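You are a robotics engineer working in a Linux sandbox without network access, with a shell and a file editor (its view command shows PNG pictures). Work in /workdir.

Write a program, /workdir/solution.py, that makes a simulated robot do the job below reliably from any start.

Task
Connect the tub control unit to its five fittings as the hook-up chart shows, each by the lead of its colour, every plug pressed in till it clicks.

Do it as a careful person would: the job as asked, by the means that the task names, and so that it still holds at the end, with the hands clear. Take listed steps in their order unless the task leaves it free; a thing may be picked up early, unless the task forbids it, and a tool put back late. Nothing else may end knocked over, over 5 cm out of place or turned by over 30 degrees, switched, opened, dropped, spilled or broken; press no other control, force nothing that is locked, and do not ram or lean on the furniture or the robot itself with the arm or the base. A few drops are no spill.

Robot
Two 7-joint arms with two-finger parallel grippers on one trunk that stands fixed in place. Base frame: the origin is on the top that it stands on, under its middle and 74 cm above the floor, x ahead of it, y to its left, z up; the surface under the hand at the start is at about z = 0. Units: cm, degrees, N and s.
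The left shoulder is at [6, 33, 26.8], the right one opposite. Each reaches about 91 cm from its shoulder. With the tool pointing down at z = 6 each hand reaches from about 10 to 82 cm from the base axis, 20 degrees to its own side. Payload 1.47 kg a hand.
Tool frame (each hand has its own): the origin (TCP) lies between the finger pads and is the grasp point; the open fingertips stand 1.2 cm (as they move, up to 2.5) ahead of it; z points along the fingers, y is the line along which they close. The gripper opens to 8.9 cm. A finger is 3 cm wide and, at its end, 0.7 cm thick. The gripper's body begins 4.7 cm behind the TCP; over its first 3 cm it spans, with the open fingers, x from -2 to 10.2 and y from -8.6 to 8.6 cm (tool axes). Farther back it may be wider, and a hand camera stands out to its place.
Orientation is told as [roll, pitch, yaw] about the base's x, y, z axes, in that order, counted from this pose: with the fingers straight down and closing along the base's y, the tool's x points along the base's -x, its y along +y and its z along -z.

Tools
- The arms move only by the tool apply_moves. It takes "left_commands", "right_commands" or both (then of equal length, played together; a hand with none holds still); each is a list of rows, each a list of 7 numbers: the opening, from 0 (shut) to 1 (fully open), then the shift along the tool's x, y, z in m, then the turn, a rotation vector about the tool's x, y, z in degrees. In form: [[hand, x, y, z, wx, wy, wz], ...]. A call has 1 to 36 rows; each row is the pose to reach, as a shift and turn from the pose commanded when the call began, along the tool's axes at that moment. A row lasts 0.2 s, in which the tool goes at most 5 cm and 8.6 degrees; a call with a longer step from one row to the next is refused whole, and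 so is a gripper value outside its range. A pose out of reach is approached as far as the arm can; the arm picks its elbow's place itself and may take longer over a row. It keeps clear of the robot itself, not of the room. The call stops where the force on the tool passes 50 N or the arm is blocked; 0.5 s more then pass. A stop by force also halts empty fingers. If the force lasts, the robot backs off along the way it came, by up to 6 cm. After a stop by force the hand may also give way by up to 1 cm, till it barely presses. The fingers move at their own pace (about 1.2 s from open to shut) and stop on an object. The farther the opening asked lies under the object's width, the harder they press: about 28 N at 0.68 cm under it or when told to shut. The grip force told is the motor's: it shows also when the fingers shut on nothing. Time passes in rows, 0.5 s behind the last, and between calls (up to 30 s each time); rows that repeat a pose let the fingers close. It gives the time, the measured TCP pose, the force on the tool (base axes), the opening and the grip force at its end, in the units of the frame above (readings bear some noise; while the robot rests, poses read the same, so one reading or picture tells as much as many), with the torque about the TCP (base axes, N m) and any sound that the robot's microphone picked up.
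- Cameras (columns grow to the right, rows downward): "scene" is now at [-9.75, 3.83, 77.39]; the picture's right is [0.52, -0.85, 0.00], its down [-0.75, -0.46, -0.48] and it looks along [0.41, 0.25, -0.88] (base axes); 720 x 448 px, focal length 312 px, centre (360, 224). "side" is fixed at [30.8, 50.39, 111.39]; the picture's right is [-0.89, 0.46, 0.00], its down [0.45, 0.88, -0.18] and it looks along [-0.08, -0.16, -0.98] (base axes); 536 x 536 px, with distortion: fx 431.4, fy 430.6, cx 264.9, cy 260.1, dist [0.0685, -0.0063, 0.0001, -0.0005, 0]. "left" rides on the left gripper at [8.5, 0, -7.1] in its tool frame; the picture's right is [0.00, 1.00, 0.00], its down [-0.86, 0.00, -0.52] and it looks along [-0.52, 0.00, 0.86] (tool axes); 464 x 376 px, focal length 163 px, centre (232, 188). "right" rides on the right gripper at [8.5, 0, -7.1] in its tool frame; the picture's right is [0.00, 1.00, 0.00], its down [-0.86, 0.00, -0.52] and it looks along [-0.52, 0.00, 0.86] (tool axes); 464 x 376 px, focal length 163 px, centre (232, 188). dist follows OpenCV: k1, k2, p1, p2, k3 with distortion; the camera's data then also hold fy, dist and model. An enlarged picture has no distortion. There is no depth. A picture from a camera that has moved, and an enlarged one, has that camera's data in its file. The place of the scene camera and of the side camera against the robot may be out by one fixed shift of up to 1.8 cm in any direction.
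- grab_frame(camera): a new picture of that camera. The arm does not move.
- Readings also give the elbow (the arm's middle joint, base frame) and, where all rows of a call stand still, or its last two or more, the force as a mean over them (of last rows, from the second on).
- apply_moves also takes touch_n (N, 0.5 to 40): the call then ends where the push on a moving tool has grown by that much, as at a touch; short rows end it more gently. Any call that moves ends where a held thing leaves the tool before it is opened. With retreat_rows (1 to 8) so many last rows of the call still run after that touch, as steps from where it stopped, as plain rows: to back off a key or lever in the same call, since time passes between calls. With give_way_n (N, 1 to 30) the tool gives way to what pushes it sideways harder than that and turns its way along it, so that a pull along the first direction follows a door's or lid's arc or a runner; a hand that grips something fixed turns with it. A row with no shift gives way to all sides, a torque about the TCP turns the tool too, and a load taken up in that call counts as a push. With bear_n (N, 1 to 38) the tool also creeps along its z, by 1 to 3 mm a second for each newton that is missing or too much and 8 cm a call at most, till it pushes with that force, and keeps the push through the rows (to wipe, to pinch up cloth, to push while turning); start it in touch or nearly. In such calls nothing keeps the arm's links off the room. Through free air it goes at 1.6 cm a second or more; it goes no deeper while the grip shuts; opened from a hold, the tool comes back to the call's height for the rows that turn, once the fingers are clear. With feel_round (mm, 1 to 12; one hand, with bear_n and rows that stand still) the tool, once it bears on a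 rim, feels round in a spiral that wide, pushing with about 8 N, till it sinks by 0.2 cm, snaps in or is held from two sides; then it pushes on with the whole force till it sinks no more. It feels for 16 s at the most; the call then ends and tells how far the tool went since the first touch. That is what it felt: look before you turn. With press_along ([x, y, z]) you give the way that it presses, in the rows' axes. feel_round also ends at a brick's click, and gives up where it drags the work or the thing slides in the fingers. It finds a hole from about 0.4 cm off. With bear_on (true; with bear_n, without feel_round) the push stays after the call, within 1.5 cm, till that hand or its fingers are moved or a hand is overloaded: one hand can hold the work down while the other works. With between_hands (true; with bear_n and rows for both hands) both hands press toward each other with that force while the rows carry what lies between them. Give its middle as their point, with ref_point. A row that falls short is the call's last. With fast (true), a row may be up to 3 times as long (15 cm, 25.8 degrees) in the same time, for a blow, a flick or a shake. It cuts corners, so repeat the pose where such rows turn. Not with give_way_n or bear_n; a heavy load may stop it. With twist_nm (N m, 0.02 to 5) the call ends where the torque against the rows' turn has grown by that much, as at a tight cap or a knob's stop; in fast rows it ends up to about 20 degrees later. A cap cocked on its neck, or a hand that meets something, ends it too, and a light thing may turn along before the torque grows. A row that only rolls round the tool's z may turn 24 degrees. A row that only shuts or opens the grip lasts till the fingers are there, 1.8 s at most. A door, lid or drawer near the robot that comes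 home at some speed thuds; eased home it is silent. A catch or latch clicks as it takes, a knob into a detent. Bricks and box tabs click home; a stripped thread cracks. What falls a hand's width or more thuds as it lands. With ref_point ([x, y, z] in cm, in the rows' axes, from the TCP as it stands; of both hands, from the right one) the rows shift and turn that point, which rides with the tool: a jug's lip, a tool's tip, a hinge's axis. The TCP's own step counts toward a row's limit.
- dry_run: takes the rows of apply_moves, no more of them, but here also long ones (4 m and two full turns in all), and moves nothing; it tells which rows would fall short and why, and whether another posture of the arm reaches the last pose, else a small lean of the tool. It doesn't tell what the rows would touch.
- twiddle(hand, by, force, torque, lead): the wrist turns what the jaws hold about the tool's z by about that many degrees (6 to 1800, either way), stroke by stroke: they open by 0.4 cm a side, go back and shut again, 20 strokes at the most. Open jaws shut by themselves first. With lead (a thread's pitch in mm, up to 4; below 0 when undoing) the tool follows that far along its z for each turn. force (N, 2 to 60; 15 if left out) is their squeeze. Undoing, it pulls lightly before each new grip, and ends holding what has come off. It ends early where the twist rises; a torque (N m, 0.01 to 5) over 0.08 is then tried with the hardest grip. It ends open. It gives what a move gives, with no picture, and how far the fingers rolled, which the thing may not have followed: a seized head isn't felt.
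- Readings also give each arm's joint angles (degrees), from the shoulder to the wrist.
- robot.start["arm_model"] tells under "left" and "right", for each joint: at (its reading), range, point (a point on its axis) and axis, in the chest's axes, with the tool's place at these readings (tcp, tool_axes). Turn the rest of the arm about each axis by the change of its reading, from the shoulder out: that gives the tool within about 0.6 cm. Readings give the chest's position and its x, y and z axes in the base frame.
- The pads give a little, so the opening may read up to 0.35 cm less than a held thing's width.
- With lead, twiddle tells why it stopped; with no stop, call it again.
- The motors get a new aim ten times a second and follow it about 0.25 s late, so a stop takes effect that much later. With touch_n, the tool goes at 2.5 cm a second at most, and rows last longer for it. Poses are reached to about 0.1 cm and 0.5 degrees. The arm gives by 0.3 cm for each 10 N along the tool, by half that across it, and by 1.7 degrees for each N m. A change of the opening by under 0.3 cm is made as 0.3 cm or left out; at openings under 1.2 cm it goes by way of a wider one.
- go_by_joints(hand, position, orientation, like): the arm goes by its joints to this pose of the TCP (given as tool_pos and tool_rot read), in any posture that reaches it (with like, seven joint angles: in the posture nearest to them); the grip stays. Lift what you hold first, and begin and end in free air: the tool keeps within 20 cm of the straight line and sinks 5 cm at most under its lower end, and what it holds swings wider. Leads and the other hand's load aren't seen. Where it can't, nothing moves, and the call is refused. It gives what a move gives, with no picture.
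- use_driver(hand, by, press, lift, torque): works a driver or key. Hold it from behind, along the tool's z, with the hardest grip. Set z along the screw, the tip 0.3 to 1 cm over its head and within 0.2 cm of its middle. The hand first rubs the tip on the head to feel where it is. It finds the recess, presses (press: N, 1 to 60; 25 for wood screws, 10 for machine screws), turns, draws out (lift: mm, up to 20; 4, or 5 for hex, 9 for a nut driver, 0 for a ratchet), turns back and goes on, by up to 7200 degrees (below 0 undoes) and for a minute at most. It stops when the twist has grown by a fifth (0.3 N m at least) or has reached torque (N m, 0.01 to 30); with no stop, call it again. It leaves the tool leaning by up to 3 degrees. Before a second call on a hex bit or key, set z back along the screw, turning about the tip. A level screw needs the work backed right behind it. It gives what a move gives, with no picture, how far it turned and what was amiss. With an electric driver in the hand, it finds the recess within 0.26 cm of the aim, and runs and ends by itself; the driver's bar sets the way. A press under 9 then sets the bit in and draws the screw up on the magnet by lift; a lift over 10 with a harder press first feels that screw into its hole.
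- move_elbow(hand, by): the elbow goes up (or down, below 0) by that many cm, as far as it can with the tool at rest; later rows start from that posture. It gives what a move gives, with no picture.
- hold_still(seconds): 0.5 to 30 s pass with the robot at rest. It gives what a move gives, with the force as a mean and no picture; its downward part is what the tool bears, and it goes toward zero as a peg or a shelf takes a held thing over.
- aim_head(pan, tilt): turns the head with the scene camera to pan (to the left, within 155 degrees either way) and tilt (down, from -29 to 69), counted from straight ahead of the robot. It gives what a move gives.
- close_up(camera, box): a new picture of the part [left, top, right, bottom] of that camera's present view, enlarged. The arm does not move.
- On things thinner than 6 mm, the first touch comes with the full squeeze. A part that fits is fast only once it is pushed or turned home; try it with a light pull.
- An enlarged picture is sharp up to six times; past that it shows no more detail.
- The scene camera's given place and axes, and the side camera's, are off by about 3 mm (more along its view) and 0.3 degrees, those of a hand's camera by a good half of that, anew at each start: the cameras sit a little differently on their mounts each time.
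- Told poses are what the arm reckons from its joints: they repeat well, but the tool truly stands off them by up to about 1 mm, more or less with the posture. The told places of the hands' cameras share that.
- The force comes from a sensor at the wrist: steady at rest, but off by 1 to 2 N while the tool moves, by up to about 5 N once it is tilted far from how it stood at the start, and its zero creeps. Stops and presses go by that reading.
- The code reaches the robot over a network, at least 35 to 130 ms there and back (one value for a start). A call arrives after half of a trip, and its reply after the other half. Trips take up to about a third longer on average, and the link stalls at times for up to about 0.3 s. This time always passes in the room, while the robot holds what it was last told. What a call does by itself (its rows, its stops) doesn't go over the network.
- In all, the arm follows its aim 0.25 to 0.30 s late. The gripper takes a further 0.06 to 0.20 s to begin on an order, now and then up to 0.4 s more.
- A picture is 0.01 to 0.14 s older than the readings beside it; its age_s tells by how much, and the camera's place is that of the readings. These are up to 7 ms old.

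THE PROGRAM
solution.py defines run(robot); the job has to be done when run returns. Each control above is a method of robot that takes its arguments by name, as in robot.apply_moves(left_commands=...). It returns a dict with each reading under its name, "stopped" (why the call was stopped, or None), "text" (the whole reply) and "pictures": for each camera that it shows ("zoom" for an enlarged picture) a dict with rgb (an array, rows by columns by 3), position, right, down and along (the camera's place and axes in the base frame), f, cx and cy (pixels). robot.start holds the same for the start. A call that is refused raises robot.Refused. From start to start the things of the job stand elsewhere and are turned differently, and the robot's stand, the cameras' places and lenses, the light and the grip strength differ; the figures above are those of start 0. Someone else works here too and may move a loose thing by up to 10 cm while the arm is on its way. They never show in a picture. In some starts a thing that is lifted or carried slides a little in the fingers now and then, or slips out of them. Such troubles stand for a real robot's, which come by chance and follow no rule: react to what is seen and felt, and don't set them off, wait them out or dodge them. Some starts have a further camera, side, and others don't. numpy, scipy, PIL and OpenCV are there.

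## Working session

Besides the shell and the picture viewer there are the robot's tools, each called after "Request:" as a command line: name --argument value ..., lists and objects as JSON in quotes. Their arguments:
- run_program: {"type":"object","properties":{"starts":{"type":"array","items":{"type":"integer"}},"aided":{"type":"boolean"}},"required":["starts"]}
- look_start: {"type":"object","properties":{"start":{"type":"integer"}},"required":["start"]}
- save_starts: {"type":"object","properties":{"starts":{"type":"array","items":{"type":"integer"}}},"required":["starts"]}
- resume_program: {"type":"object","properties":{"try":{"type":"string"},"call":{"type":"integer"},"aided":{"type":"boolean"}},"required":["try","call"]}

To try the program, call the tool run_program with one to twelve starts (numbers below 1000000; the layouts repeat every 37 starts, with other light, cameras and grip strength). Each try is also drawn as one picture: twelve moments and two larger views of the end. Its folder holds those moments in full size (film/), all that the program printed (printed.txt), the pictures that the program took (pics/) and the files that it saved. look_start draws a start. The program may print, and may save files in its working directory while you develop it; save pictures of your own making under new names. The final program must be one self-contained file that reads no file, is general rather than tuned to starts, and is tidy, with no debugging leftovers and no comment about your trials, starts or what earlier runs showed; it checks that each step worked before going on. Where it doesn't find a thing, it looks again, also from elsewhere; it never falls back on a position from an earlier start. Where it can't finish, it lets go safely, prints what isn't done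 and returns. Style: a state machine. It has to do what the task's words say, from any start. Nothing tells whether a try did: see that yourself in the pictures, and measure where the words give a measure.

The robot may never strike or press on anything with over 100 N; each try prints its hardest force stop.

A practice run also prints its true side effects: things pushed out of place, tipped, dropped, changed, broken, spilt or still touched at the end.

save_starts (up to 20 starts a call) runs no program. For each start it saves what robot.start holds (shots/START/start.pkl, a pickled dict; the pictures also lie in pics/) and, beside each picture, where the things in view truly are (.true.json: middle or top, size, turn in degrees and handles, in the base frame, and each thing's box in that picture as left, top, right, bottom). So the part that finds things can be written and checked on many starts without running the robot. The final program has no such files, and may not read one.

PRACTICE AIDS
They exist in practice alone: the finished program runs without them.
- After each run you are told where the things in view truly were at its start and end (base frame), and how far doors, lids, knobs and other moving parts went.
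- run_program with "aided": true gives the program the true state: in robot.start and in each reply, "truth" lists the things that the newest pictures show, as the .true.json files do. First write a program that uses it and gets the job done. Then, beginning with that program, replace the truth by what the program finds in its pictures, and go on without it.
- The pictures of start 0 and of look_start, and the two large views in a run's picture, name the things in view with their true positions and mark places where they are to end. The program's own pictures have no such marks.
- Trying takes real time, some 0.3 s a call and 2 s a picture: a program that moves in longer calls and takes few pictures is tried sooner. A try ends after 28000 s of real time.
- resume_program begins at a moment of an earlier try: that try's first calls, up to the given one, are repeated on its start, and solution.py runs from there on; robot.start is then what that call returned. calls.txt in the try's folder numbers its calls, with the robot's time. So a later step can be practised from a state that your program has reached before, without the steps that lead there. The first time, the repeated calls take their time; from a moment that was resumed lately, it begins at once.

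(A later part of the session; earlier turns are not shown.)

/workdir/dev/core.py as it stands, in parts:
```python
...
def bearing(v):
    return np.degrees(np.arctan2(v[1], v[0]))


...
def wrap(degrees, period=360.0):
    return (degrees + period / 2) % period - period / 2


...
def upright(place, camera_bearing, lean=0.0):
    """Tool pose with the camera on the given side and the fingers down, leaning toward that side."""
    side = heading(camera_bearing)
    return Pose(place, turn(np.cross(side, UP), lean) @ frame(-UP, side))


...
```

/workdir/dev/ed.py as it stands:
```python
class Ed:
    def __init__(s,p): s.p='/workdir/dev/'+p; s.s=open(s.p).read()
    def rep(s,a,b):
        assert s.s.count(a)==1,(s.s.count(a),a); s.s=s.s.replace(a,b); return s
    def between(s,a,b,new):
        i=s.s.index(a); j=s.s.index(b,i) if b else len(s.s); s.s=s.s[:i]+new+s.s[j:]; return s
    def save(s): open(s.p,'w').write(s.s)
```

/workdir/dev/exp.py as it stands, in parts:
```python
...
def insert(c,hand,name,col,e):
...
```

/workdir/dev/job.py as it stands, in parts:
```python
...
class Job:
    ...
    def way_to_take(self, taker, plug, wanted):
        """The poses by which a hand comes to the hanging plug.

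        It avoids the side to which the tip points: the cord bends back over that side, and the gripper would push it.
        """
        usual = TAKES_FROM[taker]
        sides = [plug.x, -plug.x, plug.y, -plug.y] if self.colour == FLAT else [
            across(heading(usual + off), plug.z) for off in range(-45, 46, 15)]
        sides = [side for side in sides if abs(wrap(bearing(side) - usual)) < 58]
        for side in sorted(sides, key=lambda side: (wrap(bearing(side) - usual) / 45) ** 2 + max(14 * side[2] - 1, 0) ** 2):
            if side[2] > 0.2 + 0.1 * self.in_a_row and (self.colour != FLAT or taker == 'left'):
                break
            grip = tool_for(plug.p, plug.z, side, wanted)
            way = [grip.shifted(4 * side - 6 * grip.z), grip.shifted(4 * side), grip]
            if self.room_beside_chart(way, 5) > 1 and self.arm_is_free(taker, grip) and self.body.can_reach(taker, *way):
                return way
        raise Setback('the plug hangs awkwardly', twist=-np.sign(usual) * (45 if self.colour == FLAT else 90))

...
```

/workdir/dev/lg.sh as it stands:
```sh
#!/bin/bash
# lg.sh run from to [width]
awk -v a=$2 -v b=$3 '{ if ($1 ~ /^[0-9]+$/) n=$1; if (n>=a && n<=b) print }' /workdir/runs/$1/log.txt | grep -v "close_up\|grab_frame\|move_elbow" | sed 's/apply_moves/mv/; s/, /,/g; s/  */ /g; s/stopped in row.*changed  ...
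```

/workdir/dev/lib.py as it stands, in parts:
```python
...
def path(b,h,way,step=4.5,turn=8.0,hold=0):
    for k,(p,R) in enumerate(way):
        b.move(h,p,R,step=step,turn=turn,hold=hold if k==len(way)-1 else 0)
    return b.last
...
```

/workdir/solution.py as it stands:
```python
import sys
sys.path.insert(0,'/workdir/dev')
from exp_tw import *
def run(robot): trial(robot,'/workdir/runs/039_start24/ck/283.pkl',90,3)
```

```bash
cd /workdir; bash dev/lg.sh 041_start24 283 310 200
```

```text
284 go_by_joints t509.7 | r n0 p[38.03,-35.06,36.08] F[0.4,0.1,0.0] w8.83 q[-4,-30,0,123,0,87,16] 
285 mv t510.7 | r n2 p[38.03,-35.01,36.04] F[0.2,0.0,-0.0] w8.83 q[-4,-30,0,123,0,87,16] 
286 mv t517.4 | l n30 p[32.14,-0.9,43.15] F[0.8,-0.4,-0.5] w1.47 q[61,12,-9,67,-2,119,167] 
287 mv t520.2 | r n11 p[45.31,-10.15,27.55] F[-0.3,0.3,-0.2] w8.83 q[8,23,13,83,19,107,38] 
292 mv t525.1 | r n16 p[37.67,-15.48,25.17] F[-0.4,0.4,0.1] w8.83 q[0,-19,5,138,42,76,62] 
 # fit 0 see_hanging orange q0.89 mid [34.68 -6.83 13.31] ax [ 0.35 0.06 -0.94] wide 65 d [-0.1 0.05 -0.21] [ 1. -3. -38.] TRUE-mine [ 0.06 -0.05 -0.07] yaw 146.0 tilt 18 (mine 21)
297 dry_run every row is in reach
298 mv t528.8 | r n8 p[35.21,-11.32,15.23] F[-0.1,0.9,0.3] w4.96 q[10,-22,9,161,74,46,29] 
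299 mv t530.6 | r n6 p[34.19,-7.56,15.09] F[-0.2,0.6,0.6] w4.96 q[15,-21,14,160,81,42,30] 
300 mv t532.5 | r n2 p[34.19,-7.57,15.09] F[-0.2,0.5,0.5] w1.47 q[15,-21,14,160,81,42,30] 
 # fit 2 check_hold orange q0.89 mid [34.68 -6.84 13.34] ax [ 0.35 0.08 -0.93] wide -165 d [-0.01 0. 0.02] [ 0. -1. -0.] TRUE-mine [-0.06 -0.02 0. ] yaw 145.0 tilt 21 (mine 21)
 # fit 3 check_hold orange q0.91 mid [34.66 -6.82 13.33] ax [ 0.35 0.08 -0.93] wide -165 d [-0.04 0.03 0.02] [-0. -1. -0.] TRUE-mine [-0.03 -0.05 -0. ] yaw 145.0 tilt 21 (mine 21)
 # fit 4 check_hold orange q0.77 mid [34.45 -6.79 13.76] ax [ 0.35 0.1 -0.93] wide -165 d [-0.11 0.05 0.54] [ 1. -2. 0.] TRUE-mine [ 0.06 -0.06 0.47] yaw 145.0 tilt 21 (mine 21)
 # fit 5 check_hold orange q0.90 mid [34.67 -6.82 13.33] ax [ 0.35 0.08 -0.93] wide -165 d [-0.04 0.02 -0.98] [ 0. -1. -0.] TRUE-mine [-0.03 -0.04 -0. ] yaw 145.0 tilt 21 (mine 21)
 # [301 t532 r34] plug_port orange
302 mv t537.9 | l n20 p[34.54,5.16,29.42] F[2.2,1.2,-0.4] w1.47 q[41,6,-14,102,27,102,40] | r n20 p[36.39,-14.41,29.4] F[-0.6,0.2,-0.1] w1.47 q[4,-14,4,126,36,90,56] 
305 mv t541.8 | l n7 p[34.6,19.33,29.32] F[2.5,1.8,-0.5] w1.47 q[32,-3,-20,112,17,107,27] | r n7 p[36.29,-0.28,29.31] F[-0.4,0.5,-0.1] w1.47 q[13,-6,15,119,42,78,68] 
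308 mv t546.8 | l n12 p[18.49,20.79,17.61] F[0.8,0.2,-0.7] w1.47 q[47,-26,-5,150,0,89,15] | r n12 p[20.87,4.64,22.42] F[-0.5,0.5,-0.2] w1.47 q[23,-24,27,146,61,58,74] 
 # fit 6 check_hold orange q0.91 mid [20.53 5.22 20.47] ax [ 0.02 -0.04 -1. ] wide -150 d [-0.18 0. 0.06] [ 0. -1. -0.] TRUE-mine [ 0.09 -0. -0.02] yaw 162.0 tilt 3 (mine 3)
 # fit 7 check_hold orange q0.91 mid [20.52 5.21 20.47] ax [ 0.02 -0.04 -1. ] wide -150 d [-0.18 0.01 0.06] [ 0. -1. 0.] TRUE-mine [ 0.09 -0.01 -0.02] yaw 162.0 tilt 3 (mine 3)
 # fit 8 check_hold orange q0.75 mid [20.57 5.11 21.05] ax [ 0.1 -0.17 -0.98] wide -150 d [-0.03 0.02 0.49] [ 0. 7. -0.] TRUE-mine [-0.26 -0.01 0.53] yaw 162.0 tilt 3 (mine 11)
 # fit 9 check_hold orange q0.91 mid [20.52 5.22 20.47] ax [ 0.02 -0.04 -1. ] wide -150 d [-0.19 0.01 -0.94] [ 0. -1. 0.] TRUE-mine [ 0.1 -0.01 -0.03] yaw 162.0 tilt 3 (mine 3)
 # fit 10 check_hold orange q0.89 mid [18.24 21.18 15.49] ax [ 0.19 0.01 -0.98] wide -120 d [-0.18 0.01 0.17] [ 0. -2. -0.] TRUE-mine [0.12 0.03 0.03] yaw -47.0 tilt 12 (mine 11)
 # fit 11 check_hold orange q0.92 mid [18.1 21.21 15.44] ax [ 0.19 0.01 -0.98] wide -120 d [-0.32 0.05 0.19] [ 0. -2. -0.] TRUE-mine [ 0.26 -0.01 0. ] yaw -47.0 tilt 12 (mine 11)
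 # fit 12 check_hold orange q0.68 mid [18.69 20.81 16.25] ax [ 0.14 0.04 -0.99] wide -120 d [0.53 0.02 0.53] [-0. -5. -0.] TRUE-mine [-0.48 0.01 0.72] yaw -47.0 tilt 12 (mine 8)
 # fit 13 check_hold orange q0.93 mid [18.11 21.2 15.45] ax [ 0.19 0.01 -0.98] wide -120 d [-0.31 0.05 -0.81] [ 0. -2. 0.] TRUE-mine [ 0.25 -0.01 0. ] yaw -47.0 tilt 12 (mine 11)
```

```bash
cd /workdir && sed -i 's/(45 if self.colour == FLAT else 90))/(45 if self.colour == FLAT else 85))/' dev/job.py && cat dev/build.py && python3 dev/build.py && sed -n 1,40p solution.py && cat dev/chart.py dev/room.py && tail -12 solution.py && awk 'length>125' solution.py | wc -l
```

```text
"""Concatenates the modules into one self-contained solution.py."""
import re,sys
HEAD='''"""Connects the tub control unit to its five fittings, as the hook-up chart shows.

The hand cameras find the board and the chart. Then, lead by lead: one hand lifts the lead by a plug, the other takes
the plug that hangs down, and the first takes its own plug anew in the same way, so that both are held fit for plugging
in. The left hand presses its plug into the port, the right hand its plug into the fitting, each till it clicks.

Job is the state machine. After a setback it goes on from what the hands hold and what is plugged in.
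Lengths are in cm, angles in degrees, forces in N.
"""
import time
from collections import Counter
from contextlib import suppress

import cv2
import numpy as np
from numpy.lib.stride_tricks import sliding_window_view
from scipy.optimize import least_squares, linear_sum_assignment, minimize
from scipy.spatial.transform import Rotation
'''
parts=[]
for name in ('core','plugs','chart','room','body','job'):
    s=open('/workdir/dev/%s.py'%name).read()
    s=re.sub(r'^(import|from) .*\n','',s,flags=re.M).strip('\n')
    parts.append(s)
out=HEAD+'\n'+'\n\n\n'.join(parts)+'\n\n\ndef run(robot):\n    Job(robot).run()\n'
open(sys.argv[1] if len(sys.argv)>1 else '/workdir/solution.py','w').write(out)
print(out.count('\n'),'lines; longest',max(map(len,out.splitlines())))
1428 lines; longest 126
"""Connects the tub control unit to its five fittings, as the hook-up chart shows.

The hand cameras find the board and the chart. Then, lead by lead: one hand lifts the lead by a plug, the other takes
the plug that hangs down, and the first takes its own plug anew in the same way, so that both are held fit for plugging
in. The left hand presses its plug into the port, the right hand its plug into the fitting, each till it clicks.

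Job is the state machine. After a setback it goes on from what the hands hold and what is plugged in.
Lengths are in cm, angles in degrees, forces in N.
"""
import time
from collections import Counter
from contextlib import suppress

import cv2
import numpy as np
from numpy.lib.stride_tricks import sliding_window_view
from scipy.optimize import least_squares, linear_sum_assignment, minimize
from scipy.spatial.transform import Rotation

# ---------------------------------------------------------------- the parts (cm, degrees)

SLOPE = 25.0            # of the board
PORT_HEIGHT = 5.4       # of the row of ports over the table
SLAB_DEPTH = 3.2        # of the board itself under the face of the sockets
# Sockets on the board's face: to the right of port 3, and up the slope from it.
SOCKETS = {1: (-8.8, 0), 2: (-4.4, 0), 3: (0, 0), 4: (4.4, 0), 5: (8.8, 0),
           'DRAIN': (-16.7, 10.8), 'KEYPAD': (-7.8, 10.8), 'LIGHT': (1.2, 10.8),
           'LEVEL': (9.0, 10.8), 'HEAT': (16.7, 10.8)}
PIN = {'blue': 1.3, 'red': 1.0, 'yellow': 1.0, 'green': 3.0, 'orange': 3.0}
LONG = 2.0              # a pin that is longer counts as a long one
BODY, BOOT, RADIUS = 3.0, 1.2, 0.75
FLAT = 'blue'           # its plugs are oblong and go in with their wide way up the slope

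UP = np.array([0.0, 0.0, 1.0])
TOOL_DOWN = np.diag([-1.0, 1.0, -1.0])
LENS, WRIST = np.array([8.5, 0.0, -7.1]), np.array([0.0, 0.0, -32.0])   # in the tool frame
FULL_OPENING = 8.88
SWING_FILTER = np.convolve(np.ones(5), np.ones(5)) / 25
HANDS = ('left', 'right')
OTHER = {'left': 'right', 'right': 'left'}
from plugs import *

# ---------------------------------------------------------------- reading the chart

CHART_LEAN, CHART_HEIGHT = 30.0, 13.9       # of the sheet, and of its middle
CHART_ROWS = 7.9 - 4.17 * np.arange(5)      # above its middle, for ports 1 to 5


def chart_pose(x, y, yaw):
    """Origin in the sheet's middle; x to the right, y up the sheet, z out of its face."""
    return Pose([x, y, CHART_HEIGHT], turn(UP, yaw) @ turn([1, 0, 0], 90 - CHART_LEAN))


def detail(image):
    """What is left of a picture of the chart without the light's slow changes."""
    return image - cv2.GaussianBlur(image, (0, 0), 5.0)


def chart_form():
    """The brightness of the chart's printed form without its words, at two pixels to the centimetre."""
    x, y, _ = grid(Pose([0, 0, 0], np.eye(3)), 22.5, 16.5, 0.1).transpose(2, 0, 1)
    form = np.where((np.abs(x) < 21) & (np.abs(y) < 15), 0.8, 0.45)
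    form[(np.abs(x + 0.5) < 18.8) & (np.abs(y - 12.6) < 1.1)] = 0.55
    form[(np.abs(x) < 15) & (np.abs(y + 12.6) < 0.6)] = 0.65
    for row in CHART_ROWS:
        form[(np.abs(x + 14.9) < 4.4) & (np.abs(y - row) < 1.6)] = 0.3
        form[(np.abs(x + 1.3) < 9.2) & (np.abs(y - row + 0.65) < 0.4)] = 0.4
        form[(np.abs(x + 1.3) < 4.0) & (np.abs(y - row - 0.9) < 0.8)] = 0.6
        form[(np.abs(x - 13.6) < 4.7) & (np.abs(y - row) < 0.9)] = 0.6
    return detail(cv2.GaussianBlur(form.astype(np.float32), (0, 0), 4.0)[::5, ::5])


def locate_chart(picture):
    """The chart's pose, or None."""
    form, best = chart_form(), (0.0, None)
    gray = cv2.GaussianBlur(picture.gray(), (0, 0), picture.f / 300)

    def likeness(figures, leeway=0):
        seen = detail(picture.sample(gray, grid(chart_pose(*figures), 22.5 + leeway, 16.5, 0.5)))
        return cv2.matchTemplate(seen, form, cv2.TM_CCOEFF_NORMED)[0]

    for yaw in range(-140, -39, 4):
        for x in range(40, 80):
            scores = likeness((x, 28, yaw), 35)
            if scores.max() > best[0]:
                best = (scores.max(), (*chart_pose(x, 28, yaw).at([scores.argmax() / 2 - 35, 0, 0])[:2], yaw))
    if best[1] is None:
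        return None
    steps = np.vstack([np.zeros(3), np.diag([0.5, 0.5, 2])])
    fit = minimize(lambda figures: -likeness(figures)[0], best[1], method='Nelder-Mead',
                   options={'initial_simplex': best[1] + steps, 'xatol': 0.02})
    return chart_pose(*fit.x) if -fit.fun > 0.55 else None


def ink_of(darkness):
    """A word cut to the extent of its ink, at a set size."""
    inked = darkness > 0.45 * np.percentile(darkness, 97)
    rows, columns = np.flatnonzero(inked.mean(1) > 0.15), np.flatnonzero(inked.mean(0) > 0.08)
    if not len(rows) or not len(columns):
        return np.zeros(20 * 96)
    word = cv2.resize(darkness[rows[0]:rows[-1] + 1, columns[0]:columns[-1] + 1], (96, 20), interpolation=cv2.INTER_AREA)
    word = cv2.GaussianBlur(word, (0, 0), 2.0)
    return unit((word - word.mean(1, keepdims=True)).ravel())


def lettering(word):
    sheet = np.zeros((80, 400), np.uint8)
    cv2.putText(sheet, word, (8, 64), cv2.FONT_HERSHEY_SIMPLEX, 2.0, 255, 7)
    return sheet[:, :np.flatnonzero(sheet.any(0))[-1] + 8].astype(np.float32)


def read_rows(picture, chart):
    """The chart's rows as (colour, port, fitting), or None if they can't be told for sure."""
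    names, colours = [name for name in SOCKETS if isinstance(name, str)], list(SHADES)
    word_scores, colour_scores = [], []
    for row in CHART_ROWS:
        box = picture.sample(picture.gray(), grid(Pose(chart.at([13.6, row, 0]), chart.R), 5.1, 1.25, 0.05))[::-1]
        word_scores.append([ink_of(np.percentile(box, 90) - box) @ ink_of(lettering(name)) for name in names])
        icons = np.concatenate([grid(Pose(chart.at([x, row - 0.65, 0]), chart.R), 0.6, 0.4, 0.1) for x in (-9.4, 6.8)])
        colour_scores.append([colour_share(picture, colour, icons) for colour in colours])
    picks = [linear_sum_assignment(scores, maximize=True) for scores in (word_scores, colour_scores)]
    if min(np.array(scores)[pick].min() for scores, pick in zip((word_scores, colour_scores), picks)) < 0.4:
        return None
    return [(colours[colour], port, names[word]) for port, word, colour in zip(range(1, 6), picks[0][1], picks[1][1])]
from chart import *

# ---------------------------------------------------------------- keeping clear of things


def block(pose, low, high):
    """A box in a pose's axes as planes: outward normals, and their distances from the origin."""
    normals = np.concatenate([pose.R.T, -pose.R.T])
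    return normals, normals @ pose.p + np.concatenate([high, np.negative(low)])


def cut(*solids):
    return tuple(np.concatenate(part) for part in zip(*solids))


def distance_to(solids, points):
    return np.min([(points @ normals.T - limits).max(-1) for normals, limits in solids], 0)


def board_solids(board):
    """The slab, the control unit and the row of fittings, each filled in down to the table."""
    level = Pose(board.p, frame(UP, board.x))
    plan = block(level, [-20.7, -2.3, -50], [20.7, 19.2, 50])
    return [cut(plan, block(board, [-50, -50, -50], [50, 50, -SLAB_DEPTH])),
            cut(plan, block(board, [-12.3, -2.5, -50], [12.3, 50, 0.2])),
            cut(plan, block(board, [-50, 8.5, -50], [50, 50, 0.6]))]


def chart_solid(chart):
    """The sheet and the room behind it."""
    level = Pose(chart.p, frame(UP, chart.x))
    return cut(block(chart, [-21.5, -50, -50], [21.5, 50, 0.5]), block(level, [-50, -8.7, -50], [50, 10, 13.3]))


def gripper_points(opening):
    """Points on the outside of a gripper with its camera, in the tool frame."""
    half = opening / 2
    boxes = [((-1.5, 1.5), half + 0.8, (1.0, 2.55)), ((-1.5, 1.5), half + 1.5, (-2.0, 1.0)),
             ((-1.8, 1.8), half + 3.4, (-4.0, -2.0)), ((-1.8, 1.8), half + 5.3, (-7.0, -4.0)),
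             ((-3.8, 3.8), 4.8, (-30.0, -6.0)), ((-5.5, 0.0), 3.5, (-12.0, -8.0)), ((3.6, 11.2), 2.2, (-12.0, -6.5))]
    return np.concatenate([np.stack(np.meshgrid(np.linspace(*x, 3), np.linspace(-y, y, 5), np.linspace(*z, 4)), -1)
                           .reshape(-1, 3) for x, y, z in boxes])


def grip_from_above(plug, camera_to_tip, lean):
    """Tool pose for a lying plug. The gripper leans toward the cord; its fingertips clear what the plug lies on."""
    top = across(UP, plug.z)
    R = turn(np.cross(plug.z, top), lean) @ frame(-top, plug.z if camera_to_tip else -plug.z)
    corners = np.array([[-1.5, 0, 2.55], [1.5, 0, 2.55]]) @ R.T
    lowest = corners[np.argmin(corners @ top)] if lean else corners.mean(0)
    return Pose(middle_of(plug) - 0.6 * top - np.sign(lean) * 0.7 * plug.z - lowest, R)
            if not body.state['stopped']:
                return
            tool, pull = body.pose(hand), body.force(hand)
            slack = tool.shifted(2 * unit(pull * [1, 1, 0]))
            out = -tool.x if abs(pull @ tool.z) > abs(pull @ tool.x) else -tool.z
            body.attempt(hand, slack, slack.shifted(7 * out), step=1.5, touch_n=10)
            way = [Pose([*body.pose(hand).p[:2], way[-1].p[2]], way[-1].R)]
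        raise Setback('a cord has caught on the hand')


def run(robot):
    Job(robot).run()
1
```

```bash
cd /workdir && awk 'length>122 {print FILENAME": "FNR": "$0}' dev/{core,plugs,chart,room,body,job}.py; python3 - <<'E'
import random
random.seed(20270103)
s=[]
while len(s)<36:
    n=random.randrange(100,1000000)
    if n%37 not in [k%37 for k in s]: s.append(n)
for i in range(3): print(s[12*i:12*i+12],[k%37 for k in s[12*i:12*i+12]])
E
```

```text
dev/job.py: 570:         way += [upright([34, 55, 54], 30, 15)] * int(start.p[1] > 45) + [upright([35, 8, 54], -30, 15)] * int(start.p[1] > 15)
dev/job.py: 633:         for side in sorted(sides, key=lambda side: (wrap(bearing(side) - usual) / 45) ** 2 + max(14 * side[2] - 1, 0) ** 2):
dev/job.py: 727:         """Draws a hand back gently from among the cords. If one catches on camera or fingers, it slips out of the loop."""
[773527, 821713, 365061, 192618, 935312, 607727, 272471, 578650, 931691, 944990, 706586, 77678] [5, 17, 19, 33, 26, 2, 3, 7, 31, 10, 34, 15]
[356955, 981584, 273434, 258002, 635429, 27541, 482167, 387026, 585401, 717714, 615322, 519658] [16, 11, 4, 1, 28, 13, 20, 6, 24, 25, 12, 30]
[261108, 26108, 524539, 489206, 912603, 861048, 74230, 383611, 499629, 713508, 516788, 575113] [36, 23, 27, 29, 35, 21, 8, 32, 18, 0, 9, 22]
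```

```bash
cd /workdir && python3 - <<'E'
import sys
sys.path.insert(0,'dev')
from ed import Ed
e=Ed('job.py')
e.rep("""        way += [upright([34, 55, 54], 30, 15)] * int(start.p[1] > 45) + [upright([35, 8, 54], -30, 15)] * int(start.p[1] > 15)
""","""        way += [upright([34, 55, 54], 30, 15)] * int(start.p[1] > 45)
        way += [upright([35, 8, 54], -30, 15)] * int(start.p[1] > 15)
""")
e.rep("""        for side in sorted(sides, key=lambda side: (wrap(bearing(side) - usual) / 45) ** 2 + max(14 * side[2] - 1, 0) ** 2):
""","""        sides.sort(key=lambda side: (wrap(bearing(side) - usual) / 45) ** 2 + max(14 * side[2] - 1, 0) ** 2)
        for side in sides:
""")
e.rep("If one catches on camera or fingers, it slips out of the loop.","If one catches on it, the hand slips out of the loop.")
e.save()
E
python3 dev/build.py && python3 -c "import solution" && cp solution.py old/final_a.py && grep -n "open(\|pickle\|truth\|trial\|debug" solution.py; grep -n "#" solution.py | grep -v "# ----" | cut -c1-170
```

```text
1430 lines; longest 122
22:SLOPE = 25.0            # of the board
23:PORT_HEIGHT = 5.4       # of the row of ports over the table
24:SLAB_DEPTH = 3.2        # of the board itself under the face of the sockets
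25:# Sockets on the board's face: to the right of port 3, and up the slope from it.
30:LONG = 2.0              # a pin that is longer counts as a long one
32:FLAT = 'blue'           # its plugs are oblong and go in with their wide way up the slope
36:LENS, WRIST = np.array([8.5, 0.0, -7.1]), np.array([0.0, 0.0, -32.0])   # in the tool frame
269:# Each lead's colour as a range of hue (degrees), a least saturation and a least chroma:
270:# as a rule, where it shines and, if that differs, deep in the shade.
423:CHART_LEAN, CHART_HEIGHT = 30.0, 13.9       # of the sheet, and of its middle
424:CHART_ROWS = 7.9 - 4.17 * np.arange(5)      # above its middle, for ports 1 to 5
695:# Each hand watches its side of the table from its post, and keeps out of the other's way at its park.
706:LAST_LOOKOUTS = [('left', upright([28, 42, 38], 90)), ('right', OVERVIEW)]     # for a lead that has fallen on the board
708:# Where a lead's free plug is let hang for each hand to take, where that hand waits, and the side that it comes from.
715:# The side toward which the gripper leans at each socket, from the row's direction toward up the slope.
717:# In this order no plug stands where a hand needs room, and no cord sags over a port that a long pin has to reach.
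780:        self.mouth = 0.8 * pin - 0.15       # a plug that is lower than this has its pin in the hole
798:            if self.pin < LONG:     # a long pin that is pressed on the rim turns the plug in the fingers
827:        self.rows, self.todo = [], []       # the chart's rows (colour, port, fitting): all, and those still to do
828:        self.held = {}                      # hand: its hold on a plug of the present lead
829:        self.seated = {}                    # socket: the tool pose and the hold with which its plug clicked in
931:        # From the second try on the fingers hug the plug, to get down between it and whatever lies beside it.
967:        # A little more lean keeps the gripper off the bowed cord of a long plug, and lets the right arm reach the keypad.
1031:            if self.fitting == 'KEYPAD':    # its slack cord is lifted aside, or it may stay draped round the next ports
1382:        # Another lead's cord across the plug can make a good hold look bad, so every second try goes by feel alone.
1388:        # A sweep to and fro just over the socket sheds any cord that has got under the plug. A long pin only pushes
1389:        # such a cord to one side, so after each miss it comes in from another.
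1392:        # A hold is known least well along the camera's view, so the search for the hole goes that way.
```

Request:
run_program --starts '[773527,821713,365061,192618,935312,607727,272471,578650,931691,944990,706586,519658]'

```text
start 773527: the program ran to its end; ended at 1016 s after 552 calls; force stops 0; side effects: none; picture: runs/042_start773527/film.png
truly, at the start (base frame, cm): red lead middle [45.6, 69.7, 0.3]; red plug middle [41.6, 60.0, 0.7], turned 176.0 degrees; red plug middle [48.4, 59.6, 0.7], turned 176.0 degrees; blue lead middle [33.6, 71.6, 0.3]; blue plug middle [31.0, 61.3, 0.8], turned -176.0 degrees; blue plug middle [37.7, 61.9, 0.8], turned -176.0 degrees; yellow lead middle [17.8, 68.8, 0.3]; yellow plug middle [9.0, 63.0, 0.7], turned 142.0 degrees; yellow plug middle [14.4, 58.8, 0.7], turned 142.0 degrees; green lead middle [30.1, -10.5, 0.3]; green plug middle [20.8, -3.8, 0.8], turned 37.0 degrees; green plug middle [26.2, 0.3, 0.8], turned 37.0 degrees; orange lead middle [40.0, -11.1, 0.3]; orange plug middle [37.8, 0.1, 0.8], turned -6.0 degrees; orange plug middle [44.5, -0.6, 0.8], turned -6.0 degrees; hook-up chart middle [53.9, 32.8, 13.4], turned -91.0 degrees
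truly, at the end (base frame, cm): red lead middle [24.7, 42.0, 11.0]; red plug middle [19.8, 34.4, 6.9], turned -44.0 degrees; red plug middle [29.6, 46.7, 11.5], turned -169.0 degrees; blue lead middle [19.6, 36.9, 16.3]; blue plug middle [29.8, 37.8, 11.2], turned -180.0 degrees; blue plug middle [20.0, 38.8, 6.8], turned 0.0 degrees; yellow lead middle [19.7, 25.6, 16.7]; yellow plug middle [29.8, 28.8, 11.4], turned -92.0 degrees; yellow plug middle [19.9, 25.6, 6.9], turned -14.0 degrees; green lead middle [20.6, 23.0, 12.6]; green plug middle [20.3, 30.0, 5.9], turned -22.0 degrees; green plug middle [30.1, 21.0, 10.5], turned 88.0 degrees; orange lead middle [21.3, 15.9, 10.4]; orange plug middle [20.3, 21.2, 5.9], turned -42.0 degrees; orange plug middle [30.1, 13.3, 10.5], turned 47.0 degrees
All five leads are plugged in.

start 821713: the program ran to its end; ended at 991 s after 547 calls; force stops 0; side effects: none; picture: runs/042_start821713/film.png
truly, at the start (base frame, cm): red lead middle [38.4, 69.8, 0.3]; red plug middle [33.2, 60.7, 0.7], turned 169.0 degrees; red plug middle [39.8, 59.4, 0.7], turned 169.0 degrees; blue lead middle [39.9, 55.3, 0.7]; blue plug middle [41.9, 44.7, 0.8], turned -145.0 degrees; blue plug middle [47.5, 48.6, 0.8], turned -145.0 degrees; yellow lead middle [8.4, 69.3, 0.3]; yellow plug middle [5.9, 59.1, 0.7], turned -175.0 degrees; yellow plug middle [12.7, 59.8, 0.7], turned -175.0 degrees; green lead middle [14.7, -5.3, 0.3]; green plug middle [10.7, 5.4, 0.8], turned 3.0 degrees; green plug middle [17.5, 5.8, 0.8], turned 3.0 degrees; orange lead middle [51.7, -1.6, 0.3]; orange plug middle [43.1, 5.8, 0.8], turned 32.0 degrees; orange plug middle [48.8, 9.5, 0.8], turned 32.0 degrees; hook-up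 chart middle [63.7, 35.8, 13.4], turned -88.0 degrees
truly, at the end (base frame, cm): red lead middle [24.9, 41.8, 11.1]; red plug middle [19.9, 34.4, 6.9], turned -51.0 degrees; red plug middle [29.6, 46.7, 11.5], turned -165.0 degrees; blue lead middle [19.4, 39.7, 16.1]; blue plug middle [29.8, 37.7, 11.3], turned 180.0 degrees; blue plug middle [20.0, 38.8, 6.8], turned 0.0 degrees; yellow lead middle [19.6, 25.8, 16.7]; yellow plug middle [29.7, 28.8, 11.4], turned -92.0 degrees; yellow plug middle [19.9, 25.6, 6.9], turned -15.0 degrees; green lead middle [19.1, 22.4, 13.3]; green plug middle [30.1, 21.0, 10.5], turned 90.0 degrees; green plug middle [20.3, 30.0, 6.0], turned 0.0 degrees; orange lead middle [20.9, 15.8, 10.9]; orange plug middle [20.3, 21.2, 5.9], turned -43.0 degrees; orange plug middle [30.1, 13.3, 10.5], turned 45.0 degrees
All five leads are plugged in.

start 365061: the program ran to its end; ended at 1005 s after 570 calls; force stops 0; side effects: none; picture: runs/042_start365061/film.png
truly, at the start (base frame, cm): red lead middle [53.2, 70.2, 0.3]; red plug middle [45.4, 63.2, 0.7], turned 151.0 degrees; red plug middle [51.4, 59.9, 0.7], turned 151.0 degrees; blue lead middle [32.3, 66.6, 0.3]; blue plug middle [30.0, 56.2, 0.8], turned -173.0 degrees; blue plug middle [36.7, 57.0, 0.8], turned -174.0 degrees; yellow lead middle [23.5, 69.4, 0.3]; yellow plug middle [15.9, 62.3, 0.7], turned 152.0 degrees; yellow plug middle [21.9, 59.0, 0.7], turned 152.0 degrees; green lead middle [27.2, -13.1, 0.3]; green plug middle [23.4, -2.2, 0.8], turned 2.0 degrees; green plug middle [30.2, -2.0, 0.8], turned 2.0 degrees; orange lead middle [38.2, -10.6, 0.3]; orange plug middle [35.4, 0.5, 0.8], turned -3.0 degrees; orange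 plug middle [42.2, 0.1, 0.8], turned -3.0 degrees; hook-up chart middle [60.0, 29.1, 13.4], turned -82.0 degrees
truly, at the end (base frame, cm): red lead middle [24.8, 42.1, 11.0]; red plug middle [19.9, 34.4, 7.0], turned -39.0 degrees; red plug middle [29.7, 46.7, 11.4], turned -174.0 degrees; blue lead middle [25.7, 41.5, 13.6]; blue plug middle [20.0, 38.8, 6.7], turned 0.0 degrees; blue plug middle [29.7, 37.7, 11.3], turned -180.0 degrees; yellow lead middle [19.5, 25.8, 16.7]; yellow plug middle [29.7, 28.8, 11.5], turned -93.0 degrees; yellow plug middle [19.9, 25.6, 6.9], turned -21.0 degrees; green lead middle [19.1, 22.5, 13.5]; green plug middle [30.1, 21.0, 10.6], turned 85.0 degrees; green plug middle [20.3, 30.0, 6.0], turned 4.0 degrees; orange lead middle [19.0, 15.1, 12.9]; orange plug middle [30.1, 13.3, 10.5], turned 28.0 degrees; orange plug middle [20.3, 21.2, 5.9], turned -14.0 degrees
All five leads are plugged in.

start 192618: the program ran to its end; ended at 1017 s after 567 calls; force stops 0; side effects: none; picture: runs/042_start192618/film.png
truly, at the start (base frame, cm): red lead middle [42.2, 68.0, 0.4]; red plug middle [41.7, 57.5, 0.8], turned -164.0 degrees; red plug middle [48.2, 59.4, 0.7], turned -164.0 degrees; blue lead middle [42.1, 58.4, 0.3]; blue plug middle [41.4, 47.8, 0.8], turned -165.0 degrees; blue plug middle [48.0, 49.6, 0.8], turned -165.0 degrees; yellow lead middle [11.8, 65.7, 0.3]; yellow plug middle [12.1, 55.2, 0.7], turned -159.0 degrees; yellow plug middle [18.5, 57.6, 0.7], turned -159.0 degrees; green lead middle [19.3, -7.1, 0.3]; green plug middle [15.2, 3.6, 0.8], turned 3.0 degrees; green plug middle [22.0, 4.0, 0.8], turned 3.0 degrees; orange lead middle [43.7, -8.6, 0.3]; orange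 plug middle [38.2, 1.4, 0.8], turned 12.0 degrees; orange plug middle [44.9, 2.8, 0.8], turned 12.0 degrees; hook-up chart middle [59.0, 22.6, 13.4], turned -87.0 degrees
truly, at the end (base frame, cm): red lead middle [19.0, 42.9, 14.1]; red plug middle [29.6, 46.7, 11.5], turned -132.0 degrees; red plug middle [19.9, 34.4, 6.9], turned -46.0 degrees; blue lead middle [19.6, 37.1, 16.2]; blue plug middle [29.8, 37.8, 11.2], turned 180.0 degrees; blue plug middle [20.0, 38.8, 6.7], turned 1.0 degrees; yellow lead middle [19.6, 25.9, 16.7]; yellow plug middle [29.7, 28.8, 11.4], turned -90.0 degrees; yellow plug middle [19.9, 25.6, 6.9], turned -18.0 degrees; green lead middle [20.4, 23.1, 12.7]; green plug middle [20.3, 30.0, 6.0], turned -21.0 degrees; green plug middle [30.1, 21.0, 10.5], turned 86.0 degrees; orange lead middle [21.2, 15.9, 10.5]; orange plug middle [20.3, 21.2, 6.0], turned -42.0 degrees; orange plug middle [30.1, 13.3, 10.5], turned 46.0 degrees; hook-up chart middle [59.0, 22.6, 13.4], turned -87.0 degrees
All five leads are plugged in.

start 935312: the program ran to its end; ended at 1008 s after 578 calls; force stops 0; side effects: none; picture: runs/042_start935312/film.png
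truly, at the start (base frame, cm): red lead middle [51.9, 70.2, 0.3]; red plug middle [44.2, 63.1, 0.7], turned 151.0 degrees; red plug middle [50.2, 59.8, 0.7], turned 151.0 degrees; blue lead middle [35.4, 71.7, 0.3]; blue plug middle [30.3, 62.4, 0.8], turned 170.0 degrees; blue plug middle [37.0, 61.3, 0.8], turned 170.0 degrees; yellow lead middle [17.9, 63.5, 0.3]; yellow plug middle [9.9, 56.7, 0.7], turned 149.0 degrees; yellow plug middle [15.7, 53.2, 0.7], turned 149.0 degrees; green lead middle [14.8, -9.4, 0.3]; green plug middle [13.5, 2.0, 0.8], turned -11.0 degrees; green plug middle [20.2, 0.7, 0.8], turned -11.0 degrees; orange lead middle [38.0, -9.0, 0.3]; orange plug middle [37.0, 2.4, 0.8], turned -12.0 degrees; orange plug middle [43.7, 0.9, 0.8], turned -12.0 degrees; hook-up chart middle [63.1, 21.3, 13.4], turned -96.0 degrees
truly, at the end (base frame, cm): red lead middle [24.8, 41.9, 11.0]; red plug middle [19.9, 34.4, 6.9], turned -46.0 degrees; red plug middle [29.6, 46.7, 11.5], turned -171.0 degrees; blue lead middle [19.4, 38.0, 16.5]; blue plug middle [29.7, 37.7, 11.2], turned -180.0 degrees; blue plug middle [20.0, 38.8, 6.7], turned 0.0 degrees; yellow lead middle [22.2, 31.4, 13.2]; yellow plug middle [19.9, 25.6, 6.9], turned -15.0 degrees; yellow plug middle [29.5, 28.8, 11.4], turned -127.0 degrees; green lead middle [21.2, 23.5, 12.6]; green plug middle [20.3, 30.0, 6.0], turned -15.0 degrees; green plug middle [30.1, 21.0, 10.6], turned 85.0 degrees; orange lead middle [21.1, 15.8, 10.6]; orange plug middle [20.3, 21.2, 6.0], turned -41.0 degrees; orange plug middle [30.1, 13.3, 10.5], turned 46.0 degrees
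All five leads are plugged in.

start 607727: the program ran to its end; ended at 964 s after 555 calls; force stops 0; side effects: none; picture: runs/042_start607727/film.png
truly, at the start (base frame, cm): red lead middle [45.5, 74.7, 0.3]; red plug middle [39.7, 66.0, 0.7], turned 165.0 degrees; red plug middle [46.2, 64.3, 0.7], turned 165.0 degrees; blue lead middle [34.2, 68.3, 0.3]; blue plug middle [30.2, 58.4, 0.8], turned 177.0 degrees; blue plug middle [37.0, 58.0, 0.8], turned 177.0 degrees; yellow lead middle [15.8, 68.0, 0.3]; yellow plug middle [18.4, 57.8, 0.7], turned -147.0 degrees; yellow plug middle [24.1, 61.5, 0.7], turned -147.0 degrees; green lead middle [19.0, -8.5, 0.3]; green plug middle [20.8, 2.8, 0.8], turned -27.0 degrees; green plug middle [26.9, -0.3, 0.8], turned -27.0 degrees; orange lead middle [38.5, -13.1, 0.3]; orange plug middle [32.4, -3.4, 0.8], turned 15.0 degrees; orange plug middle [38.9, -1.6, 0.8], turned 15.0 degrees; hook-up chart middle [57.8, 30.8, 13.4], turned -103.0 degrees
truly, at the end (base frame, cm): red lead middle [24.9, 41.7, 11.0]; red plug middle [19.9, 34.4, 6.9], turned -50.0 degrees; red plug middle [29.7, 46.7, 11.4], turned -165.0 degrees; blue lead middle [25.4, 41.6, 13.9]; blue plug middle [19.9, 38.8, 6.8], turned 0.0 degrees; blue plug middle [29.8, 37.7, 11.3], turned 180.0 degrees; yellow lead middle [22.3, 31.2, 13.4]; yellow plug middle [19.9, 25.6, 6.9], turned -19.0 degrees; yellow plug middle [29.7, 28.8, 11.5], turned -120.0 degrees; green lead middle [19.1, 22.5, 13.5]; green plug middle [30.1, 21.0, 10.5], turned 87.0 degrees; green plug middle [20.3, 30.0, 6.0], turned 5.0 degrees; orange lead middle [19.0, 14.8, 13.1]; orange plug middle [30.1, 13.3, 10.6], turned 48.0 degrees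; orange plug middle [20.3, 21.2, 5.9], turned -20.0 degrees
All five leads are plugged in.

start 272471: the program ran to its end; ended at 1022 s after 577 calls; force stops 0; side effects: none; picture: runs/042_start272471/film.png
truly, at the start (base frame, cm): red lead middle [43.9, 65.0, 0.3]; red plug middle [44.2, 54.5, 0.7], turned -160.0 degrees; red plug middle [50.5, 56.8, 0.7], turned -160.0 degrees; blue lead middle [34.0, 65.9, 0.3]; blue plug middle [30.8, 55.9, 0.8], turned -179.0 degrees; blue plug middle [37.6, 55.9, 0.8], turned -179.0 degrees; yellow lead middle [14.1, 64.0, 0.3]; yellow plug middle [17.0, 53.9, 0.7], turned -145.0 degrees; yellow plug middle [22.6, 57.8, 0.7], turned -145.0 degrees; green lead middle [29.4, -12.2, 0.3]; green plug middle [22.3, -3.2, 0.8], turned 21.0 degrees; green plug middle [28.7, -0.8, 0.8], turned 21.0 degrees; orange lead middle [43.7, -6.1, 0.3]; orange plug middle [43.1, 5.3, 0.8], turned -14.0 degrees; orange plug middle [49.6, 3.6, 0.8], turned -14.0 degrees
truly, at the end (base frame, cm): red lead middle [19.0, 43.0, 13.9]; red plug middle [29.7, 46.6, 11.4], turned -140.0 degrees; red plug middle [19.9, 34.4, 6.8], turned -41.0 degrees; blue lead middle [25.8, 41.5, 13.5]; blue plug middle [20.0, 38.8, 6.8], turned 1.0 degrees; blue plug middle [29.8, 37.8, 11.2], turned -179.0 degrees; yellow lead middle [19.7, 25.7, 16.8]; yellow plug middle [29.7, 28.8, 11.4], turned -93.0 degrees; yellow plug middle [19.9, 25.6, 7.0], turned -11.0 degrees; green lead middle [19.1, 22.4, 13.0]; green plug middle [30.1, 21.0, 10.5], turned 89.0 degrees; green plug middle [20.3, 30.0, 6.0], turned 2.0 degrees; orange lead middle [21.5, 15.9, 10.8]; orange plug middle [20.3, 21.2, 6.0], turned -45.0 degrees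; orange plug middle [30.1, 13.3, 10.5], turned 30.0 degrees
All five leads are plugged in.

start 578650: the program ran to its end; ended at 1049 s after 568 calls; force stops 0; side effects: none; picture: runs/042_start578650/film.png
truly, at the start (base frame, cm): red lead middle [47.7, 66.4, 0.3]; red plug middle [44.3, 56.5, 0.7], turned -180.0 degrees; red plug middle [51.1, 56.5, 0.7], turned -180.0 degrees; blue lead middle [35.4, 63.9, 0.3]; blue plug middle [30.2, 54.7, 0.8], turned 169.0 degrees; blue plug middle [36.9, 53.4, 0.8], turned 169.0 degrees; yellow lead middle [19.5, 68.6, 0.3]; yellow plug middle [19.0, 58.1, 0.7], turned -163.0 degrees; yellow plug middle [25.5, 60.1, 0.7], turned -163.0 degrees; green lead middle [19.9, -8.2, 0.3]; green plug middle [15.3, 2.3, 0.8], turned 6.0 degrees; green plug middle [22.1, 3.1, 0.8], turned 6.0 degrees; orange lead middle [31.9, -11.2, 0.3]; orange plug middle [33.7, 0.1, 0.8], turned -26.0 degrees; orange plug middle [39.8, -3.0, 0.8], turned -26.0 degrees; hook-up chart middle [57.2, 29.8, 13.4], turned -81.0 degrees
truly, at the end (base frame, cm): red lead middle [19.0, 42.5, 14.3]; red plug middle [29.7, 46.7, 11.4], turned -137.0 degrees; red plug middle [19.9, 34.4, 6.8], turned -43.0 degrees; blue lead middle [25.7, 41.7, 13.4]; blue plug middle [20.0, 38.8, 6.7], turned 1.0 degrees; blue plug middle [29.7, 37.9, 11.3], turned -180.0 degrees; yellow lead middle [22.5, 31.2, 12.8]; yellow plug middle [19.9, 25.6, 6.9], turned -13.0 degrees; yellow plug middle [29.7, 28.7, 11.5], turned -123.0 degrees; green lead middle [19.0, 22.4, 13.1]; green plug middle [30.0, 21.0, 10.6], turned 92.0 degrees; green plug middle [20.3, 30.0, 6.0], turned -3.0 degrees; orange lead middle [20.8, 15.8,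 10.9]; orange plug middle [20.3, 21.2, 6.0], turned -44.0 degrees; orange plug middle [30.1, 13.3, 10.5], turned 47.0 degrees
All five leads are plugged in.

start 931691: the program ran to its end; ended at 1028 s after 560 calls; force stops 0; side effects: none; picture: runs/042_start931691/film.png
truly, at the start (base frame, cm): red lead middle [41.2, 72.1, 0.4]; red plug middle [43.5, 61.9, 0.8], turned -149.0 degrees; red plug middle [49.3, 65.4, 0.7], turned -149.0 degrees; blue lead middle [36.7, 70.1, 0.4]; blue plug middle [30.8, 61.4, 0.8], turned 166.0 degrees; blue plug middle [37.3, 59.5, 0.8], turned 164.0 degrees; yellow lead middle [14.0, 59.3, 0.3]; yellow plug middle [9.1, 50.0, 0.7], turned 172.0 degrees; yellow plug middle [15.8, 49.0, 0.7], turned 172.0 degrees; green lead middle [19.9, -7.2, 0.3]; green plug middle [10.4, -0.7, 0.8], turned 38.0 degrees; green plug middle [15.8, 3.5, 0.8], turned 38.0 degrees; orange lead middle [45.5, -3.1, 0.3]; orange plug middle [37.0, 4.5, 0.8], turned 31.0 degrees; orange plug middle [42.8, 8.0, 0.8], turned 31.0 degrees
truly, at the end (base frame, cm): red lead middle [24.8, 41.9, 11.0]; red plug middle [19.9, 34.4, 6.9], turned -45.0 degrees; red plug middle [29.7, 46.7, 11.4], turned -168.0 degrees; blue lead middle [25.3, 41.7, 14.0]; blue plug middle [20.0, 38.8, 6.7], turned 0.0 degrees; blue plug middle [29.7, 37.7, 11.3], turned 180.0 degrees; yellow lead middle [22.2, 31.0, 13.3]; yellow plug middle [19.9, 25.6, 6.9], turned -16.0 degrees; yellow plug middle [29.7, 28.8, 11.4], turned -122.0 degrees; green lead middle [20.1, 23.0, 12.5]; green plug middle [20.3, 30.0, 6.0], turned -24.0 degrees; green plug middle [30.1, 21.0, 10.5], turned 89.0 degrees; orange lead middle [22.4, 17.4, 9.5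]; orange plug middle [30.1, 13.3, 10.5], turned -154.0 degrees; orange plug middle [20.3, 21.2, 6.0], turned 172.0 degrees
All five leads are plugged in.

start 944990: the program ran to its end; ended at 1029 s after 580 calls; force stops 0; side effects: none; picture: runs/042_start944990/film.png
truly, at the start (base frame, cm): red lead middle [33.9, 76.1, 0.4]; red plug middle [33.4, 65.7, 0.8], turned -164.0 degrees; red plug middle [39.9, 67.5, 0.7], turned -164.0 degrees; blue lead middle [32.0, 65.8, 0.3]; blue plug middle [30.0, 55.4, 0.8], turned -172.0 degrees; blue plug middle [36.8, 56.4, 0.8], turned -172.0 degrees; yellow lead middle [5.7, 54.6, 0.3]; yellow plug middle [8.0, 44.4, 0.7], turned -149.0 degrees; yellow plug middle [13.8, 47.9, 0.7], turned -149.0 degrees; green lead middle [16.7, -11.7, 0.3]; green plug middle [14.4, -0.4, 0.8], turned -6.0 degrees; green plug middle [21.2, -1.1, 0.8], turned -6.0 degrees; orange lead middle [32.1, -9.0, 0.3]; orange plug middle [32.2, 2.4, 0.8], turned -18.0 degrees; orange plug middle [38.7, 0.3, 0.8], turned -18.0 degrees; hook-up chart middle [56.3, 30.4, 13.4], turned -107.0 degrees
truly, at the end (base frame, cm): red lead middle [19.0, 43.1, 13.8]; red plug middle [29.6, 46.6, 11.5], turned -134.0 degrees; red plug middle [19.9, 34.4, 6.8], turned -46.0 degrees; blue lead middle [19.7, 35.8, 15.2]; blue plug middle [29.8, 37.8, 11.2], turned 180.0 degrees; blue plug middle [19.9, 38.8, 6.8], turned 0.0 degrees; yellow lead middle [21.9, 30.7, 12.8]; yellow plug middle [19.9, 25.6, 6.9], turned -14.0 degrees; yellow plug middle [29.6, 28.7, 11.5], turned -127.0 degrees; green lead middle [20.6, 23.1, 12.7]; green plug middle [20.3, 30.0, 6.0], turned -21.0 degrees; green plug middle [30.1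, 21.0, 10.5], turned 86.0 degrees; orange lead middle [18.6, 16.2, 14.2]; orange plug middle [20.3, 21.2, 6.0], turned -48.0 degrees; orange plug middle [30.1, 13.3, 10.6], turned 158.0 degrees
Setback in "take": the plug hangs awkwardly
All five leads are plugged in.

start 706586: the program ran to its end; ended at 1143 s after 628 calls; force stops 0; side effects: none; picture: runs/042_start706586/film.png
truly, at the start (base frame, cm): red lead middle [53.0, 60.8, 0.3]; red plug middle [54.3, 50.4, 0.7], turned -154.0 degrees; red plug middle [60.4, 53.4, 0.7], turned -154.0 degrees; blue lead middle [31.0, 64.3, 0.3]; blue plug middle [30.7, 53.7, 0.8], turned -163.0 degrees; blue plug middle [37.2, 55.7, 0.8], turned -163.0 degrees; yellow lead middle [19.4, 67.3, 0.3]; yellow plug middle [14.2, 58.2, 0.7], turned 170.0 degrees; yellow plug middle [20.9, 57.0, 0.7], turned 170.0 degrees; green lead middle [16.1, -11.9, 0.3]; green plug middle [15.2, -0.5, 0.8], turned -13.0 degrees; green plug middle [21.8, -2.0, 0.8], turned -13.0 degrees; orange lead middle [37.6, -8.5, 0.3]; orange plug middle [31.4, 1.1, 0.8], turned 16.0 degrees; orange plug middle [37.9, 2.9, 0.8], turned 16.0 degrees; hook-up chart middle [59.1, 16.7, 13.4], turned -109.0 degrees
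truly, at the end (base frame, cm): red lead middle [18.9, 42.8, 13.4]; red plug middle [29.7, 46.7, 11.4], turned -127.0 degrees; red plug middle [19.9, 34.4, 6.8], turned -43.0 degrees; blue lead middle [20.9, 34.8, 12.5]; blue plug middle [29.7, 37.8, 11.2], turned -180.0 degrees; blue plug middle [19.9, 38.8, 6.7], turned -1.0 degrees; yellow lead middle [22.2, 31.1, 13.4]; yellow plug middle [19.9, 25.6, 6.9], turned -15.0 degrees; yellow plug middle [29.7, 28.6, 11.5], turned -126.0 degrees; green lead middle [19.0, 22.5, 13.6]; green plug middle [30.1, 21.0, 10.5], turned 87.0 degrees; green plug middle [20.3, 30.0, 5.9], turned 3.0 degrees; orange lead middle [19.0, 15.0, 13.3]; orange plug middle [30.1, 13.3, 10.5], turned 34.0 degrees; orange plug middle [20.3, 21.2, 5.9], turned -21.0 degrees; hook-up chart middle [59.1, 16.7, 13.4], turned -109.0 degrees
Setback in "plug_fitting": a pose was out of reach
Setback in "plug_fitting": the plug did not click
All five leads are plugged in.

start 519658: the program ran to its end; ended at 1011 s after 574 calls; force stops 0; side effects: none; picture: runs/042_start519658/film.png
truly, at the start (base frame, cm): red lead middle [52.1, 58.8, 0.3]; red plug middle [55.5, 48.9, 0.7], turned -143.0 degrees; red plug middle [60.9, 53.1, 0.7], turned -143.0 degrees; blue lead middle [39.9, 54.7, 0.3]; blue plug middle [42.0, 44.3, 0.8], turned -150.0 degrees; blue plug middle [47.9, 47.8, 0.8], turned -150.0 degrees; yellow lead middle [24.2, 72.3, 0.3]; yellow plug middle [19.8, 62.7, 0.7], turned 175.0 degrees; yellow plug middle [26.6, 62.1, 0.7], turned 175.0 degrees; green lead middle [20.3, -10.9, 0.3]; green plug middle [16.9, 0.0, 0.8], turned 0.0 degrees; green plug middle [23.7, 0.0, 0.8], turned 0.0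 degrees; orange lead middle [33.0, -5.4, 0.3]; orange plug middle [32.3, 6.0, 0.8], turned -14.0 degrees; orange plug middle [38.9, 4.4, 0.8], turned -14.0 degrees; hook-up chart middle [58.8, 20.2, 13.4], turned -84.0 degrees
truly, at the end (base frame, cm): red lead middle [25.6, 40.0, 11.7]; red plug middle [29.7, 46.7, 11.4], turned 111.0 degrees; red plug middle [19.9, 34.4, 6.9], turned 63.0 degrees; blue lead middle [19.5, 37.5, 16.4]; blue plug middle [29.7, 37.8, 11.2], turned -180.0 degrees; blue plug middle [20.0, 38.8, 6.8], turned 1.0 degrees; yellow lead middle [19.7, 25.6, 16.7]; yellow plug middle [29.7, 28.8, 11.4], turned -94.0 degrees; yellow plug middle [19.9, 25.6, 6.9], turned -12.0 degrees; green lead middle [19.1, 22.4, 13.5]; green plug middle [30.1, 21.0, 10.5], turned 89.0 degrees; green plug middle [20.3, 30.0, 5.9], turned 0.0 degrees; orange lead middle [18.8, 16.4, 14.4]; orange plug middle [20.3, 21.2, 6.0], turned -45.0 degrees; orange plug middle [30.1, 13.3, 10.5], turned 144.0 degrees; hook-up chart middle [58.8, 20.2, 13.4], turned -84.0 degrees
Setback in "pick": the plug is not where it was
Setback in "take": the plug hangs awkwardly
All five leads are plugged in.
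```

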